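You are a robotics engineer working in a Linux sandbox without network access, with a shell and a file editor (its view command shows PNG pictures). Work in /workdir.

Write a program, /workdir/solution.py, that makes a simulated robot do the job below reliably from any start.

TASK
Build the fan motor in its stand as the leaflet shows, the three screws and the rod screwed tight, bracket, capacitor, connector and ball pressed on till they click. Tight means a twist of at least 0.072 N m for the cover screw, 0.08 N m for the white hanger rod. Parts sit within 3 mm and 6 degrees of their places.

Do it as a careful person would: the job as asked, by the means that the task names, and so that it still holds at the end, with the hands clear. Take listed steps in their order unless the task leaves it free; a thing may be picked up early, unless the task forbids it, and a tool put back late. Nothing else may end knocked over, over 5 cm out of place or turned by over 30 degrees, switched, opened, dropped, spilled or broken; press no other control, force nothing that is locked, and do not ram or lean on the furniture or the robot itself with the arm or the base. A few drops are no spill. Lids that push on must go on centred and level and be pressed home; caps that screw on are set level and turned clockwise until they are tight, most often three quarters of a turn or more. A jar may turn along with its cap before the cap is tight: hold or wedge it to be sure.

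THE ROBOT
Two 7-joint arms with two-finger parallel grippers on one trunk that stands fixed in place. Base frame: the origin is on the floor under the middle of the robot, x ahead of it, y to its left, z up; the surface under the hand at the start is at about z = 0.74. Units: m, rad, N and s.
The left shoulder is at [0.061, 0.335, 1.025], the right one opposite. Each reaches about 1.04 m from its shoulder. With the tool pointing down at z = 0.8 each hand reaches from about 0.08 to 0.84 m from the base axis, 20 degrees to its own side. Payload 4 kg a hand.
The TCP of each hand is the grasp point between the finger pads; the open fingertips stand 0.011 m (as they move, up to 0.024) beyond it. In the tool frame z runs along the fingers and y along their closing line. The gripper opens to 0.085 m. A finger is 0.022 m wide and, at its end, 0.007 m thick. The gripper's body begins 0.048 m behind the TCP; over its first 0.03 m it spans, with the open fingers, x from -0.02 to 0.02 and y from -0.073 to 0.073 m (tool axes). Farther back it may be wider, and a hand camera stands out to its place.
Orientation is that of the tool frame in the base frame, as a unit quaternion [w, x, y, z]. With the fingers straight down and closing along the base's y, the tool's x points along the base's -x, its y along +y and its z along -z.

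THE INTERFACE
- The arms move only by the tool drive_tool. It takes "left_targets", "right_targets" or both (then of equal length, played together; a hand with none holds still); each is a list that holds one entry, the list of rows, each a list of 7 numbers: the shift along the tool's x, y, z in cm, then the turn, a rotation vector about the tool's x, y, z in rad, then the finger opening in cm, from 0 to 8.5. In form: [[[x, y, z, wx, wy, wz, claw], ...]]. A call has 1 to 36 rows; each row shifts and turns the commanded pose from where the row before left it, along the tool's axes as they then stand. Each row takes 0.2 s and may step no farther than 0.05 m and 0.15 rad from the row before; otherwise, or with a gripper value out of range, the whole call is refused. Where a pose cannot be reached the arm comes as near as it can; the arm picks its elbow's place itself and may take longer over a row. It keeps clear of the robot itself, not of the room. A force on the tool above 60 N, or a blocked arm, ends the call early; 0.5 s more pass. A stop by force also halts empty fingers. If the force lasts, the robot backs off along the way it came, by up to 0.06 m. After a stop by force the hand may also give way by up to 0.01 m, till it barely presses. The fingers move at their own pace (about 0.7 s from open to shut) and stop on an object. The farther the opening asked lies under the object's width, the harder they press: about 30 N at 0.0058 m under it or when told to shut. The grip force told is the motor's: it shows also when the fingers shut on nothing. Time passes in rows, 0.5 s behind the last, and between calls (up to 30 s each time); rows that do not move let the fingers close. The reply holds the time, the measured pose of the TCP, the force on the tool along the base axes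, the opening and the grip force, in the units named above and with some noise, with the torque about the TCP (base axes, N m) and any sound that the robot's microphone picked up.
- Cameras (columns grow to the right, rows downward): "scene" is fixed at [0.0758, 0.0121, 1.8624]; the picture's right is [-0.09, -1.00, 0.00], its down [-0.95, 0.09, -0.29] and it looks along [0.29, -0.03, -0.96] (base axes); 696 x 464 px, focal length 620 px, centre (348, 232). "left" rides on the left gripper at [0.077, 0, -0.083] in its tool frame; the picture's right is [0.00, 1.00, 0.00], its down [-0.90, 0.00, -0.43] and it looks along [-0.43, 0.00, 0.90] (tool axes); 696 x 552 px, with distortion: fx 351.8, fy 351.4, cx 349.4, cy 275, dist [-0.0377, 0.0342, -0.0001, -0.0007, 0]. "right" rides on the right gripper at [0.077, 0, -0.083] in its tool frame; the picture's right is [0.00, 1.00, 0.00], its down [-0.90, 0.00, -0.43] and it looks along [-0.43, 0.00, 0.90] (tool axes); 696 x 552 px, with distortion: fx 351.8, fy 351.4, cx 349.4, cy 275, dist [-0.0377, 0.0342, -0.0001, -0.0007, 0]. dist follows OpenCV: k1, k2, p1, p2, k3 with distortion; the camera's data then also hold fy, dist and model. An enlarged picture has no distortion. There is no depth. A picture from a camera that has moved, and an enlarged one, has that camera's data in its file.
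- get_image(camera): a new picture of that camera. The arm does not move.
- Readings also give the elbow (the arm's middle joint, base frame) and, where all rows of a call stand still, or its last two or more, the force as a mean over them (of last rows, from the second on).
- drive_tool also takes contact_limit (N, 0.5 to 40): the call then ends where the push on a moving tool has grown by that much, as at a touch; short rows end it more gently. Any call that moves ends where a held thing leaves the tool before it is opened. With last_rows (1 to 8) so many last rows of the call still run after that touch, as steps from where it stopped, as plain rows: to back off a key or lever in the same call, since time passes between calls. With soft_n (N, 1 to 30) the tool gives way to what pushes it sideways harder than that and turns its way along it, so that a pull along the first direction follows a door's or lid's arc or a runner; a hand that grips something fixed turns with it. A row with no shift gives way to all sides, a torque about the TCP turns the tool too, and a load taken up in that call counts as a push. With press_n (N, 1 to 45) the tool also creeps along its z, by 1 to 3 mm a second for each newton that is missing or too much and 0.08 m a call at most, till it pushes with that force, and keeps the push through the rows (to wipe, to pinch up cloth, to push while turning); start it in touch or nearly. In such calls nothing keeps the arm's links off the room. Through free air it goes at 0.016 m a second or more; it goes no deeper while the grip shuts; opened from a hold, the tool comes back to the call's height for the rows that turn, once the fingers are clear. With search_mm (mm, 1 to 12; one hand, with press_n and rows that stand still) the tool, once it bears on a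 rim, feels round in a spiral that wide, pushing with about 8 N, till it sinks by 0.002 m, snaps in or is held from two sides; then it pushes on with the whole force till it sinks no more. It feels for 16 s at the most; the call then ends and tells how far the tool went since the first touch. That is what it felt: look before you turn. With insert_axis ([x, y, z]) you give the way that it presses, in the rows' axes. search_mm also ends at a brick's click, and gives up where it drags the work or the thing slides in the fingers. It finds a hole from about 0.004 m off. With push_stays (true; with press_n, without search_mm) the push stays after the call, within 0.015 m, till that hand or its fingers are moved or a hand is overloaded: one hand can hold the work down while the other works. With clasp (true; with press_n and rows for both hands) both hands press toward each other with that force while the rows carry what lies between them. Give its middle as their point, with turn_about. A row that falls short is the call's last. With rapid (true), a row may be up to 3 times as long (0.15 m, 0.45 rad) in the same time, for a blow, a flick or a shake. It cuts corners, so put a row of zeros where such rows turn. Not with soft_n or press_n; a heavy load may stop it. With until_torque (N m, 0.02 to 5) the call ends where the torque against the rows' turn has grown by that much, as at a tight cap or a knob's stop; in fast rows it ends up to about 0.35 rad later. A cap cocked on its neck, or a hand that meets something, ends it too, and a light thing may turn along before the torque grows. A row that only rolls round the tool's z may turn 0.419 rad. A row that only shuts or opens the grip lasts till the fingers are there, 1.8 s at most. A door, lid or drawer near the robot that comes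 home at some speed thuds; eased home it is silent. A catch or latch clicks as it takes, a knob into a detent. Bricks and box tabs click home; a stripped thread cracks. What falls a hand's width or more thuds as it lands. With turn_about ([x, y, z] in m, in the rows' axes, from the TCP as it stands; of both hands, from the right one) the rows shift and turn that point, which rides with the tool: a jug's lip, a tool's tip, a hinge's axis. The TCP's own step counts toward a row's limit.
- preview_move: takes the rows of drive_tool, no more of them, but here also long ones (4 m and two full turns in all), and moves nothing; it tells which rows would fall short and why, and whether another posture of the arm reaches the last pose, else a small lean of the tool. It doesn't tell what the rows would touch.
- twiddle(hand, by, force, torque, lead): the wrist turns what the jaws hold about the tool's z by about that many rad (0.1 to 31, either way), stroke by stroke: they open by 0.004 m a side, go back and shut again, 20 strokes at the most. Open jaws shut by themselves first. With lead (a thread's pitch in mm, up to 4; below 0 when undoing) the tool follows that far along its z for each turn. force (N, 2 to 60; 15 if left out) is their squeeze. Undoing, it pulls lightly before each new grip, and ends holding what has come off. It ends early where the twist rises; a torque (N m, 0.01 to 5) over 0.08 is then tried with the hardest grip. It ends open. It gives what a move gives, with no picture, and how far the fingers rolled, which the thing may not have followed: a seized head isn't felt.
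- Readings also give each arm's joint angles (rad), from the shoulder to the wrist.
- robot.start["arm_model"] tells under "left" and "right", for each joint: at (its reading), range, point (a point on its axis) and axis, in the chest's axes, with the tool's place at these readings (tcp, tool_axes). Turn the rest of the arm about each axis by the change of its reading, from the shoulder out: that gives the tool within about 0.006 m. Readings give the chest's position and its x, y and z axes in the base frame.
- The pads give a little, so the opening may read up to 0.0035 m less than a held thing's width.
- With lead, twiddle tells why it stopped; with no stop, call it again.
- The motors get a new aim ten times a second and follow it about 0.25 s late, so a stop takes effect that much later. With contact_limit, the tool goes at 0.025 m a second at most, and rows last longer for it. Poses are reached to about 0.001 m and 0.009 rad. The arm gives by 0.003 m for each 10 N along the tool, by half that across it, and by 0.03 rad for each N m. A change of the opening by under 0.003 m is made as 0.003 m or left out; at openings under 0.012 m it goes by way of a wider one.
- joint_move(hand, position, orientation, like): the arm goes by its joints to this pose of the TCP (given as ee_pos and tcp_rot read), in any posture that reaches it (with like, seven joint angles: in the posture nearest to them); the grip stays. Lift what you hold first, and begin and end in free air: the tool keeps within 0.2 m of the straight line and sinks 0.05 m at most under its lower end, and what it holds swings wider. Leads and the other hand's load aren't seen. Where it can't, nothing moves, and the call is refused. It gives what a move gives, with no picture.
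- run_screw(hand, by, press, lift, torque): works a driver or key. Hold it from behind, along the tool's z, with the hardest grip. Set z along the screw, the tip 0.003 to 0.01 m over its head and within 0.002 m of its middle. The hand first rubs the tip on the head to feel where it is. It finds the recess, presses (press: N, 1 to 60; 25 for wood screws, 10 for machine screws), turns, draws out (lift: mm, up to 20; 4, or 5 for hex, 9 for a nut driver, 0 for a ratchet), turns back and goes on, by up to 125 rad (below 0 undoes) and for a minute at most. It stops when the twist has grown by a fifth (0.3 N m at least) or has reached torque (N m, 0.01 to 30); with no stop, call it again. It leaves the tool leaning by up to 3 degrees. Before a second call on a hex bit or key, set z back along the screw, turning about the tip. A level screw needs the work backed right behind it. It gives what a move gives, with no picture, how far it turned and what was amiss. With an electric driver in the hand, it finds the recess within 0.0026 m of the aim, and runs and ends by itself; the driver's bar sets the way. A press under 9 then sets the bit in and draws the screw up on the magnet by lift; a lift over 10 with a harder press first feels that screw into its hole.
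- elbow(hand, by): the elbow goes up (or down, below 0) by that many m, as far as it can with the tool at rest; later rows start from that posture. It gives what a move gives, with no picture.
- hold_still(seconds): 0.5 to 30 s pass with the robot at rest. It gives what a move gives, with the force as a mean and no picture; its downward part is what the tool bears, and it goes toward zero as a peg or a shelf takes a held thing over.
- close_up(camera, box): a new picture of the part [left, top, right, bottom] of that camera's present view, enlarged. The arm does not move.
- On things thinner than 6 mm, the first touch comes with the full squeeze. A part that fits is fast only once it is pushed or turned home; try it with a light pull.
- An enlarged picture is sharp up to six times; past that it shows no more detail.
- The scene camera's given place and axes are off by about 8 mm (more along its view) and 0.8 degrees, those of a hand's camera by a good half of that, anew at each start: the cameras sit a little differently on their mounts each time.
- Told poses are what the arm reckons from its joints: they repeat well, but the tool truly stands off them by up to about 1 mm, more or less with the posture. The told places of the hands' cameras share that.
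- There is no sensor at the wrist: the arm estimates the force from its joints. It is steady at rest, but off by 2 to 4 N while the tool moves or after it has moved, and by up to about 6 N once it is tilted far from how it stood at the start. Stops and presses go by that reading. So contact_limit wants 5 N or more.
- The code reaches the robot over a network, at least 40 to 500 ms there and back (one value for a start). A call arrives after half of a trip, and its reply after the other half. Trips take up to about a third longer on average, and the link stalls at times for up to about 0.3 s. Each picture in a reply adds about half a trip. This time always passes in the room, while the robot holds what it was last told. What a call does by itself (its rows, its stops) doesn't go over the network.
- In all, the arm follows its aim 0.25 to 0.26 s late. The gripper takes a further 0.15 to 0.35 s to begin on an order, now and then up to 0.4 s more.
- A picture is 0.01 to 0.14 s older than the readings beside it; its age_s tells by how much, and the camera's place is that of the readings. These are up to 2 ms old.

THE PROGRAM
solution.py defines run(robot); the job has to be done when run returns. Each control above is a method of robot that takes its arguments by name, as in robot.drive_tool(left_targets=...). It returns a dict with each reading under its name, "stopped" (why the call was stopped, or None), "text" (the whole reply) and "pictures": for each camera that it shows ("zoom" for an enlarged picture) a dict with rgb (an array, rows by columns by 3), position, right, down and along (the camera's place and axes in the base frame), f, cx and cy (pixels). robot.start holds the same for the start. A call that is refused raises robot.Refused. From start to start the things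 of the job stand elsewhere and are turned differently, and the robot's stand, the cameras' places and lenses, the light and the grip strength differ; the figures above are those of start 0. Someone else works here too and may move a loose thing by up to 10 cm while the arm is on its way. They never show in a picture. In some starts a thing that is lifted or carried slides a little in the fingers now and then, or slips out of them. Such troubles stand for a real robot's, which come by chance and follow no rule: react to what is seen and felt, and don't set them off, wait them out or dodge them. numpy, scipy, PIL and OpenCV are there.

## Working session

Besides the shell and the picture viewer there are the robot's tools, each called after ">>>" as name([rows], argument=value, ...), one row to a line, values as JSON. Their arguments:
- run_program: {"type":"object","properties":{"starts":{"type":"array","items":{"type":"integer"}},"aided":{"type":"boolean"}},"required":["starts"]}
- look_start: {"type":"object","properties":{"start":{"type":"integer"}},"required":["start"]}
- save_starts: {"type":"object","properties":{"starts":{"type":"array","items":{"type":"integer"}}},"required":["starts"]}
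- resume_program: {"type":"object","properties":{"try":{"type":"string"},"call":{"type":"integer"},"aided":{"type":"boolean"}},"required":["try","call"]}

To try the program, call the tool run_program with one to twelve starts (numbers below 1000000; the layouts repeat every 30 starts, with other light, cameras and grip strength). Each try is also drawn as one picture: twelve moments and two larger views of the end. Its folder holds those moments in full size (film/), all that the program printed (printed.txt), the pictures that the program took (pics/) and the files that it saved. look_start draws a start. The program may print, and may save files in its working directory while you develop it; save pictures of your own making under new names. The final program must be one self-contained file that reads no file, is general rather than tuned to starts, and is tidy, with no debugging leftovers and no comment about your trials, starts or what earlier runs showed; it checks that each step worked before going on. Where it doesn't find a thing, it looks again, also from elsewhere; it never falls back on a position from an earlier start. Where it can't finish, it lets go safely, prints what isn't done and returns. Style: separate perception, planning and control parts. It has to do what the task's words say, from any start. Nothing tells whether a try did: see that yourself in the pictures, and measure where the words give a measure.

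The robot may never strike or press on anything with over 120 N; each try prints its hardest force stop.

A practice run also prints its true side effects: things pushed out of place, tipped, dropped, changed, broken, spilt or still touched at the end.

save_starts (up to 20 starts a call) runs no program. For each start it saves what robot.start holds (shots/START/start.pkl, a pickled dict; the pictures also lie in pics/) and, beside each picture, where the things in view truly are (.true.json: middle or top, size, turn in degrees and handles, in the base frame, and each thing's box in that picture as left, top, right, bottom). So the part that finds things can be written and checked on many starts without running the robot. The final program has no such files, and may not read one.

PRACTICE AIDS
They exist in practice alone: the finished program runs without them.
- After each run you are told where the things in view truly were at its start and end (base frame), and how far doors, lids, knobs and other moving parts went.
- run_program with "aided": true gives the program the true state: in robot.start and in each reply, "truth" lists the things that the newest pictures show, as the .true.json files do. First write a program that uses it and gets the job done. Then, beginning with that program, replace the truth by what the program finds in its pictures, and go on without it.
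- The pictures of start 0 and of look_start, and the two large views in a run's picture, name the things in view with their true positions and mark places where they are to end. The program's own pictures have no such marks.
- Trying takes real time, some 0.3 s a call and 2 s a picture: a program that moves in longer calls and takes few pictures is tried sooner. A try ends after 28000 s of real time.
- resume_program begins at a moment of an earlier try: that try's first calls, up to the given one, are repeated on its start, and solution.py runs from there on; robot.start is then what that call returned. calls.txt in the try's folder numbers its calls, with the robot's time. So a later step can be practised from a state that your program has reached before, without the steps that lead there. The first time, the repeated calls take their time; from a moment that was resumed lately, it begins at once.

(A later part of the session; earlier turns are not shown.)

```bash
cd /workdir; cat src/b_solids.py src/c_parts.py
```

```text
# ======================================================================================
# Shapes: solids to keep clear of, edges and colours to look for (figures in mm)
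# ======================================================================================

class Turned:
    """A solid of revolution about its z axis, given by its outline as (radius, height)."""

    CELL = 0.25 * MM
    STRIDES = (np.cumsum(np.minimum(0.3 * 1.35 ** np.arange(45), 6)) + 0.5) * MM

    def __init__(self, *outline, spacing=5):
        outline = np.array(outline, float) * MM
        self.low, self.high = np.array([0, outline[:, 1].min() - 2 * MM]), outline.max(0)
        cells = (outline - self.low) / self.CELL
        inside = np.zeros(cells.max(0).astype(int)[::-1] + 9, np.uint8)
        cv2.fillPoly(inside, [np.round(cells).astype(np.int32)], 1)
        self.table = (ndimage.distance_transform_edt(1 - inside) - ndimage.distance_transform_edt(inside)).T
        self.table = (self.table + inside.T) * self.CELL
        self.skin = np.vstack([ring_points(r, z, spacing * MM) for r, z in along(outline, spacing * MM)])
        self.box = Block(*np.array([[-self.high[0], self.high[0]]] * 2 + [[self.low[1], self.high[1]]]) / MM, spacing=500)

    def distance(self, points):
        cells = np.stack([np.hypot(points[..., 0], points[..., 1]), points[..., 2] - self.low[1]], -1) / self.CELL
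        near = np.clip(np.round(cells), 0, np.array(self.table.shape) - 1).astype(int)
        beyond = np.maximum(np.abs(cells - near) - 0.5, 0) * self.CELL
        here = self.table[near[..., 0], near[..., 1]]
        return np.where(here > 0, np.hypot(here, length(beyond)), here)

    def crossed(self, starts, directions, ends):
        """Which of the rays pass through it before they end."""
        enters, leaves = self.box.passage(starts, directions)
        ray, stride = np.nonzero((self.STRIDES > enters[:, None]) & (self.STRIDES < np.minimum(leaves, ends)[:, None]))
        inside = self.distance(starts[ray] + directions[ray] * self.STRIDES[stride, None]) < -0.2 * MM
        return np.bincount(ray[inside], minlength=len(starts)) > 0


class Block:
    """A box, given by its spans along x, y and z."""

    def __init__(self, *spans, at=Pose(), spacing=5):
        spans = np.sort(np.array(spans, float)) * MM
        self.inverse, self.half = at.inv().shifted(-spans.mean(1)), np.ptp(spans, axis=1) / 2
        counts = np.ceil(2 * self.half / (spacing * MM)).astype(int) + 1
        cells = np.stack(np.meshgrid(*(np.linspace(-1, 1, n) for n in counts)), -1).reshape(-1, 3)
        self.skin = at @ (spans.mean(1) + self.half * cells[np.abs(cells).max(1) == 1])

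    def distance(self, points):
        out = np.abs(self.inverse @ points) - self.half
        return length(np.maximum(out, 0)) + np.minimum(largest(out), 0)

    def passage(self, starts, directions, inset=0.0):
        """How far along each ray it enters and leaves."""
        pace = 1 / (directions @ self.inverse.R.T + 1e-12)
        middle, half = -(self.inverse @ starts) * pace, (self.half - inset) * np.abs(pace)
        return largest(middle - half), -largest(-middle - half)

    def crossed(self, starts, directions, ends):
        enters, leaves = self.passage(starts, directions, 0.45 * MM)
        return np.maximum(enters, 0.8 * MM) < np.minimum(leaves, ends)


def tube(bore, radius, bottom, top):
    return Turned((bore, bottom), (radius, bottom), (radius, top), (bore, top))


def along(corners, spacing):
    """Points along a polyline."""
    return np.vstack([np.linspace(a, b, int(length(b - a) / spacing) + 2)
                      for a, b in zip(corners[:-1], corners[1:])])


def ring_points(radius, height, spacing):
    count = int(max(8, 2 * np.pi * radius / spacing))
    angles = (np.arange(count) + 0.5) * 2 * np.pi / count
    return np.c_[radius * np.cos(angles), radius * np.sin(angles), np.full(count, height)]


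def circle(radius, height, x=0, y=0):
    """An edge, as rows of point and direction."""
    points = ring_points(radius * MM, height * MM, np.sqrt(radius) * 0.4 * MM)
    return np.c_[points + np.array([x, y, 0]) * MM, unit(np.cross(Z, points))]


def segment(start, end):
    start, end = np.array(start) * MM, np.array(end) * MM
    points = np.linspace(start, end, int(2.5 * np.sqrt(length(end - start) / MM)) + 2)[1:-1]
    return np.c_[points, np.tile(unit(end - start), (len(points), 1))]


def frame(xs, ys, height):
    corners = [(xs[0], ys[0], height), (xs[1], ys[0], height), (xs[1], ys[1], height), (xs[0], ys[1], height)]
    return np.vstack([segment(corners[k - 1], corners[k]) for k in range(4)])


def box_edges(half_x, half_y, bottom, top):
    posts = [segment((i * half_x, j * half_y, bottom), (i * half_x, j * half_y, top)) for i in (-1, 1) for j in (-1, 1)]
    return np.vstack([frame((-half_x, half_x), (-half_y, half_y), z) for z in (bottom, top)] + posts)


def thrice(edges):
    """Edges repeated at the three ears."""
    return np.vstack([(edges.reshape(-1, 3) @ turn(Z * angle).T).reshape(-1, 6) for angle in EAR_ANGLES])


def band(height, *radii):
    return np.vstack([ring_points(r * MM, height * MM, r * MM * 0.4) for r in radii])


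def spots(xs, ys, zs):
    return np.array(list(itertools.product(xs, ys, zs)), float) * MM


class Shape:
    """What a thing is like. Paints are (colour, whether it shows, where), from above and from below; limbs are
    the round walls (radius, height, radius, height) whose outline depends on where they are seen from."""

    def __init__(self, name, solids, edges=(), limbs=(), paints=(), underside=(), turns=0, lies=(Pose(),), leans=0,
                 cues=(1, 0.5)):
        self.name, self.solids, self.limbs, self.paints, self.underside = name, solids, limbs, paints, underside
        self.edges = np.vstack([np.zeros((0, 6)), *edges])
        self.turns = turns      # how often it looks the same in a full turn; 0 for a round thing
        self.lies = lies        # how it may rest on a level top at height 0
        self.leans = leans * DEG    # how it typically leans when it has not come to rest flat
        self.cues = cues        # how much its edges and its paints count in telling it
        self.skin = np.vstack([solid.skin for solid in solids])
        self.middle = np.array([0, 0, (self.skin[:, 2].min() + self.skin[:, 2].max()) / 2])
        self.size = length(self.skin - self.middle).max()

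    def distance(self, points):
        return np.min([solid.distance(points) for solid in self.solids], axis=0)

    def hides(self, points, eye):
        """Which of the points this shape hides from the eye."""
        directions, ends = unit(eye - points), length(eye - points) - 40 * MM
        if not np.any(length(np.cross(self.middle - points, directions)) < self.size):
            return np.zeros(len(points), bool)
        return np.any([solid.crossed(points, directions, ends) for solid in self.solids], axis=0)

    def coat(self, pose):
        """The paints by which it is known in a pose. A thing that has fallen over shows its first colour along
        its axis, or beside the print on a flat face, and none of that round its outline."""
        if len(self.lies) == 1 or pose.tilt < 1:
            return self.paints
        if self.underside and pose.tilt > np.pi - 1:
            return self.underside
        side, top = unit(np.cross(pose.R[2], Z)), 2 * self.middle[2]
        heights = np.linspace(0.1, 0.9, 6) * top
        halves = np.outer([np.abs(self.skin[np.abs(self.skin[:, 2] - z) < 3 * MM] @ side).max() for z in heights], side)
        axis, colour, spread = np.outer(heights, Z), self.paints[0][0], 0.86 if self.turns else 0.4
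        return [(colour, True, np.vstack([axis - spread * halves, axis + spread * halves])),
                (colour, False, np.vstack([axis + k * (halves + 3 * MM * side) for k in (-1, 1)])),
                (colour, False, np.array([-4 * MM * Z, (top + 4 * MM) * Z]))]

    def detail(self, point, radius):
        """The same shape with only the edges near a point."""
        shape = copy.copy(self)
        shape.edges, shape.limbs = self.edges[length(self.edges[:, :3] - point) < radius], ()
        return shape

    def outline(self, eye):
        """The edges that can be seen from the eye."""
        edges = [self.edges]
        for r0, z0, r1, z1 in self.limbs:
            facing = (r0 * MM + (r1 - r0) / (z1 - z0) * (eye[2] - z0 * MM)) / max(np.hypot(*eye[:2]), MM)
            if abs(facing) < 0.8:
                for angle in bearing_of(eye) + np.arccos(facing) * np.array([-1, 1]):
                    edges.append(segment(heading(angle) * r0 + Z * z0, heading(angle) * r1 + Z * z1))
        edges = np.vstack(edges)
        end_on = np.abs(np.sum(unit(eye - edges[:, :3]) * edges[:, 3:], axis=1)) > 0.96
        return edges[~end_on & ~self.hides(edges[:, :3], eye)]


UPRIGHT, FALLEN, OVERTURNED = 'upright', 'fallen', 'overturned'


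class Thing:
    """A shape at a place."""

    def __init__(self, shape, pose, quality=1.0):
        self.shape, self.pose, self.quality = shape, pose, quality
        self.middle = pose @ shape.middle

    def skin(self):
        return self.pose @ self.shape.skin

    def distance(self, points):
        return self.shape.distance(self.pose.inv() @ points)

    def hides(self, points, eye):
        inverse = self.pose.inv()
        return self.shape.hides(inverse @ points, inverse @ eye)

    def lie(self):
        """The way to rest that it is nearest to."""
        if self.shape.turns:
            return max(self.shape.lies, key=lambda lie: lie.R[2] @ self.pose.R[2])
        return min(self.shape.lies, key=lambda lie: abs(lie.tilt - self.pose.tilt))

    @property
    def stance(self):
        return (UPRIGHT, FALLEN, OVERTURNED)[round(self.lie.tilt / (np.pi / 2))]

    @property
    def footing(self):
        """The frame in which it rests in that way: on the floor, if it does not lean."""
        up = self.pose.R[2]
        spin = 0 if self.shape.turns or self.stance != FALLEN else bearing_of(up) - bearing_of(self.lie.R[2])
        return self.pose @ upright((0, 0, 0), spin) @ self.lie.inv()


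EAR_ANGLES = np.array([0, 120, 240]) * DEG
EAR_RADIUS, EAR_WIDTH = 78 * MM, 16 * MM
BENCH_TOP = 0.74            # roughly; the stand is felt for the true heights
PLATE_HEIGHT, BOARD_HEIGHT, RIM_HEIGHT = 12 * MM, 8 * MM, 41 * MM


def ears(bottom, top):
    return [Block((66, 86.4), (-8, 8), (bottom, top), at=upright((0, 0, 0), angle)) for angle in EAR_ANGLES]


def ear_edges(hole, height):
    sides = [segment((68, y, height), (82, y, height)) for y in (-8, 8)]
    return thrice(np.vstack([circle(hole, height, x=78)] + sides))


def lying(axis, angle, height, middle):
    """A way to rest: turned over about an axis, with its middle (mm up its own z) at that height."""
    R = turn(axis * angle * DEG)
    return Pose((height * Z - R @ Z * middle) * MM, R)


def pocket(near, far, half):
    walls = [((-half - 2, half + 2), (y, y + 2 * np.sign(y - other))) for y, other in ((near, far), (far, near))]
    walls += [((x, x + 2 * np.sign(x)), (near, far)) for x in (-half, half)]
    return [Block(xs, ys, (0, 9)) for xs, ys in walls]


LOWER_COVER = Shape(
    'lower cover',
    [Turned((0, -29), (68, -29), (68, 0), (63.1, 0), (63.1, -7), (55, -7), (44, -24), (22, -24), (22, -16),
            (18.7, -16), (18.7, -24), (0, -24)), Block((-95, 95), (-95, 95), (-41, -29))] + ears(-29, 0),
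    edges=[circle(68, 0), circle(63.1, 0), ear_edges(2.06, 0)],
    paints=[('light', True, band(0, 65.5)), ('light', True, band(-24, 10, 33)), ('light', False, band(-29, 92))],
    turns=3, lies=[Pose(Z * RIM_HEIGHT)])

BEARING = Shape(
    'bearing', [tube(7.5, 17.5, 0, 11)],
    edges=[circle(14.85, 11), circle(10.3, 11)],
    paints=[('blue', True, band(11, 12.7)), ('blue', False, band(11, 5, 20))], leans=20)

RING = Shape(
    'rotor ring', [tube(51, 62, 0, 14)],
    edges=[circle(61.5, 13.8), circle(51.1, 13.8)],
    paints=[('pale', True, band(14, 56.5)), ('pale', False, band(14, 25, 42))], leans=6)

STATOR = Shape(
    'stator', [Turned((0, 0), (7.4, 0), (7.4, 8), (50, 8), (50, 26.4), (45, 30), (10, 30), (10, 33), (7.4, 33),
                      (7.4, 101), (6, 104), (0, 104))],
    edges=[circle(49.7, 26.4), circle(18, 30.4), circle(6, 104)], limbs=[(7.4, 36, 7.4, 100)],
    paints=[('copper', True, band(29, 24, 39)), ('copper', False, band(29, 14, 58)), ('pale', True, band(30, 14))],
    leans=29)

SPACER = Shape(
    'spacer', [tube(7.5, 10.8, 0, 10)],
    edges=[circle(10.55, 9.8), circle(7.75, 9.8), circle(10.7, 0.4)], limbs=[(10.75, 0.5, 10.75, 9.5)],
    paints=[('brass', True, band(10, 9.2)), ('brass', False, band(5, 17))],
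    lies=[Pose(), lying(Y, 90, 10.8, 5)], leans=30)

UPPER_COVER = Shape(
    'upper cover', [Turned((11.3, 0), (67.7, 0), (67.7, 10.2), (62, 13.5), (46, 19.6), (22.5, 24), (22.5, 36.6),
                           (11.3, 36.6))] + ears(0, 10.3),
    edges=[circle(67.45, 10.2), circle(45.8, 19.6), circle(39.8, 20.6), circle(11.3, 36.6), ear_edges(2.7, 10.3)],
    paints=[('pale', True, band(16, 55, 32)), ('brass', True, band(20, 43)), ('pale', False, band(10, 80))],
    turns=3, leans=6)

SCREW = Shape(
    'screw', [Turned((0, 0), (1.9, 0), (2.3, 0.6), (2.3, 15), (4.4, 15), (4.4, 18.2), (3.6, 20), (0, 20))],
    edges=[circle(4.35, 15), circle(3.6, 20), circle(1.9, 0)], limbs=[(2.3, 1, 2.3, 15), (4.35, 15, 4.35, 18.4)],
    paints=[('steel', True, spots([0], [0], [2, 5, 8, 11, 14])), ('steel', True, band(17.5, 1.5)),
            ('steel', False, band(8, 8))],
    lies=[lying(Y, 81, 3.3, 10), Pose()], cues=(0.35, 2.5))

COLLAR = Shape(
    'collar', [tube(7.8, 10.8, 0, 18)],
    edges=[circle(10.65, 17.8), circle(8.1, 17.8), circle(10.7, 0.4)], limbs=[(10.75, 0.5, 10.75, 17.5)],
    paints=[('black', True, band(18, 9.2)), ('black', False, band(9, 19))],
    lies=[Pose(), lying(Y, 90, 10.8, 9)], leans=20)

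BRACKET = Shape(
    'bracket', [Block((-20, 20), (-38, 38), (0, 3)), tube(7.5, 11, 0, 14)] + pocket(17, 35, 17.6)
    + pocket(-17.5, -35, 14.6),
    edges=[circle(10.8, 14), circle(8.05, 14), frame((-19.7, 19.7), (-38, 38), 3.4), frame((-17.6, 17.6), (17, 35), 9),
           frame((-14.6, 14.6), (-35, -17.5), 9), frame((-19.7, 19.7), (-38, 38), 0), circle(7.8, 0)],
    paints=[('lime', True, spots([-15, 15], [-10, 0, 10], [3])), ('lime', True, spots([-8, 8], [-26, 26], [3])),
            ('lime', False, band(3, 48))],
    underside=[('lime', True, spots([-15, 15], [-32, -16, 0, 16, 32], [0])), ('lime', False, band(0, 48))],
    turns=1, lies=[Pose(), lying(X, 180, 7, 7)], leans=12)

CAPACITOR = Shape(
    'capacitor', [Block((-17, 17), (-8, 8), (0, 26))],
    edges=[box_edges(16.8, 7.8, 0.3, 25.6)],
    paints=[('black', True, spots([-14, -7, 0, 7, 14], [-5, 5], [26])), ('black', False, spots([-25], [0], [8, 13, 18])),
            ('black', False, spots([25], [0], [8, 13, 18]))],
    turns=2, lies=[Pose(), lying(X, 90, 8, 13)], leans=20)

CONNECTOR = Shape(
    'connector', [Block((-14, 14), (-8, 8), (0, 18))],
    edges=[box_edges(13.8, 7.8, 0.3, 17.6)] + [circle(2.2, 18, x, y) for x in (-9, 0, 9) for y in (-4, 4)],
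    paints=[('blue', True, spots([-12.5, -4.5, 4.5, 12.5], [-5, 0, 5], [18])), ('blue', False, band(9, 24))],
    underside=[('blue', True, spots([x], [-4, 4], [0])) for x in (-9, 9)] + [('blue', False, band(9, 24))],
    turns=2, lies=[Pose(), lying(X, 90, 8, 9), lying(X, 180, 9, 9)], leans=20)

ROD = Shape(
    'rod', [Turned((7.5, 0), (14, 0), (14, 30), (10.9, 30), (10.9, 100), (9, 100), (9, 117), (7.9, 118), (0, 118),
                   (0, 25), (7.5, 25))],
    edges=[circle(7.9, 118), circle(10.9, 100), circle(14, 30), circle(14, 0)],
    limbs=[(10.9, 30, 10.9, 100), (14, 0, 14, 30)],
    paints=[('grey', True, band(height, radius)) for height, radius in ((118, 5), (60, 8), (10, 11))]
    + [('grey', False, np.vstack([band(118, 22), band(0, 28)]))],
    lies=[Pose(), lying(Y, 92.5, 12.7, 59)])

BELL = Shape(
    'bell', [Turned((53, 0), (55, 0), (55, 8), (48.9, 43.6), (40, 52), (16, 56), (16, 70), (11.1, 70), (11.1, 52),
                    (46, 43))],
    edges=[circle(15.9, 70), circle(11.25, 70), circle(55, 0.5)], limbs=[(55, 8, 48.9, 43.6)],
    paints=[('pale', True, band(52, 25, 40)), ('pale', False, band(0, 75)), ('pale', False, band(70, 6))])

BALL = Shape(
    'ball', [Turned((9.2, 0), (17, 0), (23.4, 12), (23.4, 22), (9.2, 22))],
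    edges=[circle(23.4, 22), circle(23.4, 12), circle(9.2, 22), circle(9.2, 0)],
    paints=[('black', True, band(22, 13, 20)), ('black', False, band(15, 32))],
    underside=[('black', True, np.vstack([band(0, 13), band(6, 20)])), ('black', False, band(15, 32))],
    lies=[Pose(), lying(X, 180, 11, 11)], leans=12)

STRIP = Shape(
    'screw strip', [Block((-12, 12), (-50, 50), (0, 7))],
    edges=[frame((-12, 12), (-50, 50), 7)] + [circle(2.8, 7, y=y) for y in (-35, 0, 35)],
    paints=[('brown', True, spots([-7, 7], ys, [7])) for ys in ([-47, -42], [42, 47])]
    + [('brown', False, spots([-20, 20], [-30, 0, 30], [0]))],
    turns=2)

ON_RESTS = lying(Y, 85, 17, 0)
DRIVER = Shape(
    'screwdriver', [Turned((0, -103), (2.6, -99), (2.6, -1), (10, -1), (13.3, 5), (12.3, 24), (16.3, 46), (17.2, 58),
                           (16.2, 92), (10, 101), (0, 102)),
                    Block((-73.5, -66), (-23, 23), (0, 8), at=ON_RESTS.inv()),
                    Block((49, 70), (-22, 22), (0, 15), at=ON_RESTS.inv())],
    edges=[circle(12.3, 24), circle(16.3, 85)],
    limbs=[(2.5, -90, 2.5, 0), (13.3, 6, 12.3, 24), (12.3, 24, 16.3, 46), (17.2, 58, 16.3, 85)],
    paints=[('brass', True, spots([0], [-5, 5], [8, 16, 96])), ('black', True, spots([0], [-7, 7], [40, 55, 70]))],
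    lies=[ON_RESTS])

# Where the bench's top lies from the motor. The leaflet stands at its back, and a wall runs along its right end.
BENCH_MIDDLE, BENCH_HALF = np.array([0.04, 0, 0]), np.array([0.255, 0.63, 0])
LEAFLET_PLACE, WALL_DISTANCE = Pose([0.195, 0.078, -RIM_HEIGHT]), 0.637
LEAFLET = Shape('leaflet', [Block((0, 60), (-215, 215), (0, 300), at=Pose(R=turn(Y * 25 * DEG)), spacing=20)])

FULL_OPENING = 85 * MM
CAMERA_ON_TOOL = Pose([0.077, 0, -0.083], np.array([[0, 1, 0], [-0.9028, 0, -0.43], [-0.43, 0, 0.9028]]).T)
WRIST = Turned((0, -360), (48, -360), (48, -76), (0, -76), spacing=25)
FOREARM = Shape('forearm', [Turned((0, -60), (70, -60), (70, 314), (0, 314), spacing=30)])
HAND_CAMERA = Block((30, 105), (-25, 25), (-125, -68), spacing=14)


def finger_length(opening):
    """How far the fingertips stand beyond the TCP."""
    return np.interp(opening / MM, [0, 14, 20, 30, 40, 55, 70, 85], [23.8, 24.1, 24, 23.4, 22.4, 19.9, 16.1, 11]) * MM


@functools.lru_cache(None)
def gripper_shape(opening_mm):
    half, tip = opening_mm / 2, finger_length(opening_mm * MM) / MM
    span = max(64, half + 31)
    solids = [WRIST, HAND_CAMERA, Block((-20, 20), (-span, span), (-76, -48), spacing=14)]
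    for side in (-1, 1):
        solids += [Block((-11, 11), (side * half, side * (half + 7.5)), (tip - 9, tip), spacing=3),
                   Block((-11, 11), (side * half, side * (half + 14.5)), (tip - 35, tip - 9), spacing=5.5),
                   Block((-20, 20), (side * (half + 6), side * (half + 31)), (tip - 58, tip - 35), spacing=10),
                   Block((-20, 20), (side * (half + 6), side * span), (-48, tip - 58), spacing=14)]
    return Shape('gripper', solids)


def gripper(tool, opening):
    return Thing(gripper_shape(round(opening / MM)), tool)
```

```bash
cd /workdir; cp -r src /tmp/src_038b; grep -n '.\{121,\}' src/*.py
```

```text
src/b_solids.py:22:        self.box = Block(*np.array([[-self.high[0], self.high[0]]] * 2 + [[self.low[1], self.high[1]]]) / MM, spacing=500)
src/c_parts.py:94:    paints=[('black', True, spots([-14, -7, 0, 7, 14], [-5, 5], [26])), ('black', False, spots([-25], [0], [8, 13, 18])),
src/d_perception.py:80:                pixels, radius = self.project(thing.skin), int(3.5 * MM * self.focal / length(thing.middle - self.camera.p))
src/d_perception.py:245:    bare = float(sample(views[0].colour('green'), around).mean() / max(sample(views[0].unexplained, around).mean(), 0.7))
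src/d_perception.py:247:    best = finest(fitted(shape, level.shifted(sight * (floor - footing.p[2])), views, 2 * MM, LEVEL) for floor in floors)
src/d_perception.py:298:    return spot(shape, guess, views, 9 * MM, [heading(k * np.pi / 2) * min(0.25, 5 * MM / shape.size) for k in range(4)])
src/d_perception.py:314:    thing has slid along the fingers or swung between them. A view from the side does, if it is by more than a little."""
src/e_planning.py:68:        dip = np.arccos(np.clip((LOWER_ARM ** 2 + wrist @ wrist - UPPER_ARM ** 2) / (2 * LOWER_ARM * length(wrist)), -1, 1))
src/e_planning.py:86:        joints = np.array([-self.side * bearing_of(self.wrist(goal)), 0.5, 0, 1.6, 0, USUAL_BEND, -self.side * self.roll(goal)])
src/e_planning.py:225:        way_down = np.vstack([tool @ outline + Z * lift for lift in np.linspace(0, max(WAITING_HEIGHT - tool.p[2], 0.04), 4)])
src/e_planning.py:278:Hold = namedtuple('Hold', 'width tips centre shifts bearings leans cost', defaults=[(0, 0), (0,), range(0, 360, 15), 30, 0])
src/e_planning.py:286:    RING: [Hold(11, (1.5,), 56.5 * heading((k + 90) * DEG)[:2], bearings=(k, k + 180), leans=0) for k in range(0, 360, 20)],
src/e_planning.py:342:        for (rank, tips), shift, bearing, lean in itertools.product(enumerate(hold.tips), hold.shifts, hold.bearings, leans):
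src/e_planning.py:403:    ways = [(cost_of(way) + 2 * whim(hand, upright(Z, bearing_of(way))), way) for way in 0.035 * unit(ring_points(1, 0, 0.4))]
src/e_planning.py:490:    fingers, footing = gripper(giving, width + 8 * MM), upright((0, 0, 0), 0 if shape.turns else bearing_of(giving.R[:, 1]))
src/e_planning.py:507:        R = turn(heading(towards + np.pi / 2) * tilt) @ pointing_down(spot, towards).R @ [across, np.cross(down, across), down]
src/e_planning.py:528:               for cost, grip, width in grips for spot in spots_ for swerve in (0, -0.4, 0.4) for tilt in (0, -0.17, 0.17)]
src/e_planning.py:565:    plan = cheapest(options, lambda plan: (0, plan) if plan[0].arm.reaches(plan[1], plan[1].shifted(Z * 0.035)) else None)[1]
src/e_planning.py:609:        if gap < 2 * MM or not turner.arm.reaches(turning.shifted(Z * 0.04)) or not holder.arm.reaches(holding, waiting):
src/e_planning.py:615:                     for turner, holder in (hands, hands[::-1]) for tilt in (60, 50, 70) for flip in (0, np.pi)], judge)[1]
src/e_planning.py:627:    screws = [Step(f'screw {k + 1}', SCREW, 'upper cover', (*(EAR_RADIUS / MM * heading(angle))[:2], -4.7), 10.3, 7.5, 7.5,
src/f_control.py:48:        return Pose(self.reading('ee_pos') + self.bias, Rotation.from_quat(np.roll(self.reading('tcp_rot'), -1)).as_matrix())
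src/f_control.py:99:            rows.append([*(step.p * 100).tolist(), *turn_vector(step.R).tolist(), min(float(self.claw), FULL_OPENING) * 100])
src/f_control.py:101:            stop = self.link.act('drive_tool', **{f'{self.name}_targets': [rows[first:first + 36]]}, **options)['stopped']
src/g_job.py:11:SEARCH = [0, 0] + [0.6 * MM * heading(k * np.pi / 2) for k in (0, 2, 1, 3)] + [1.3 * MM * heading(k + 0.5) for k in range(6)]
src/g_job.py:55:        for pose in route(hand.arm, hand.aim, goal, hand.outline, self.obstacles(hand), self.scene.bench + BOARD_HEIGHT)[:-1]:
src/g_job.py:79:        self.travel(hand, plan_look(hand.arm, hand.outline, self.obstacles(hand), point, distance, slant * DEG, bearing), 2)
src/g_job.py:275:        things.sort(key=lambda thing: thing.pose.tilt - 20 * room(thing.skin, self.scene.near(thing.middle, 0.05, but=thing)))
src/g_job.py:374:                               lambda grip, width: self.setting(taker, step, grip.inv(), width, step.entry)[1], self.whim)
src/g_job.py:445:            self.remeasure(step.mate, [view], np.array([*step.offset[:2], step.mouth]) * MM, 0.6 * step.shape.size + 6 * MM)
src/g_job.py:479:            pose = fit(thing.shape.detail(mouth, radius), pose, views, 0.8 * MM, (0.3 * MM, 0.3 * MM) + BUILT_IN[2:5] + (1e-4,))
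src/g_job.py:521:            twist = abs(wrap(self.scene.built[step.name].pose.yaw - self.scene.built[step.mate].pose.yaw, EAR_ANGLES[1]))
src/g_job.py:607:            turner, turning, holder, holding = plan_rod_turning(self.hands, rod, upright(bracket.p, self.scene.motor.yaw),
```

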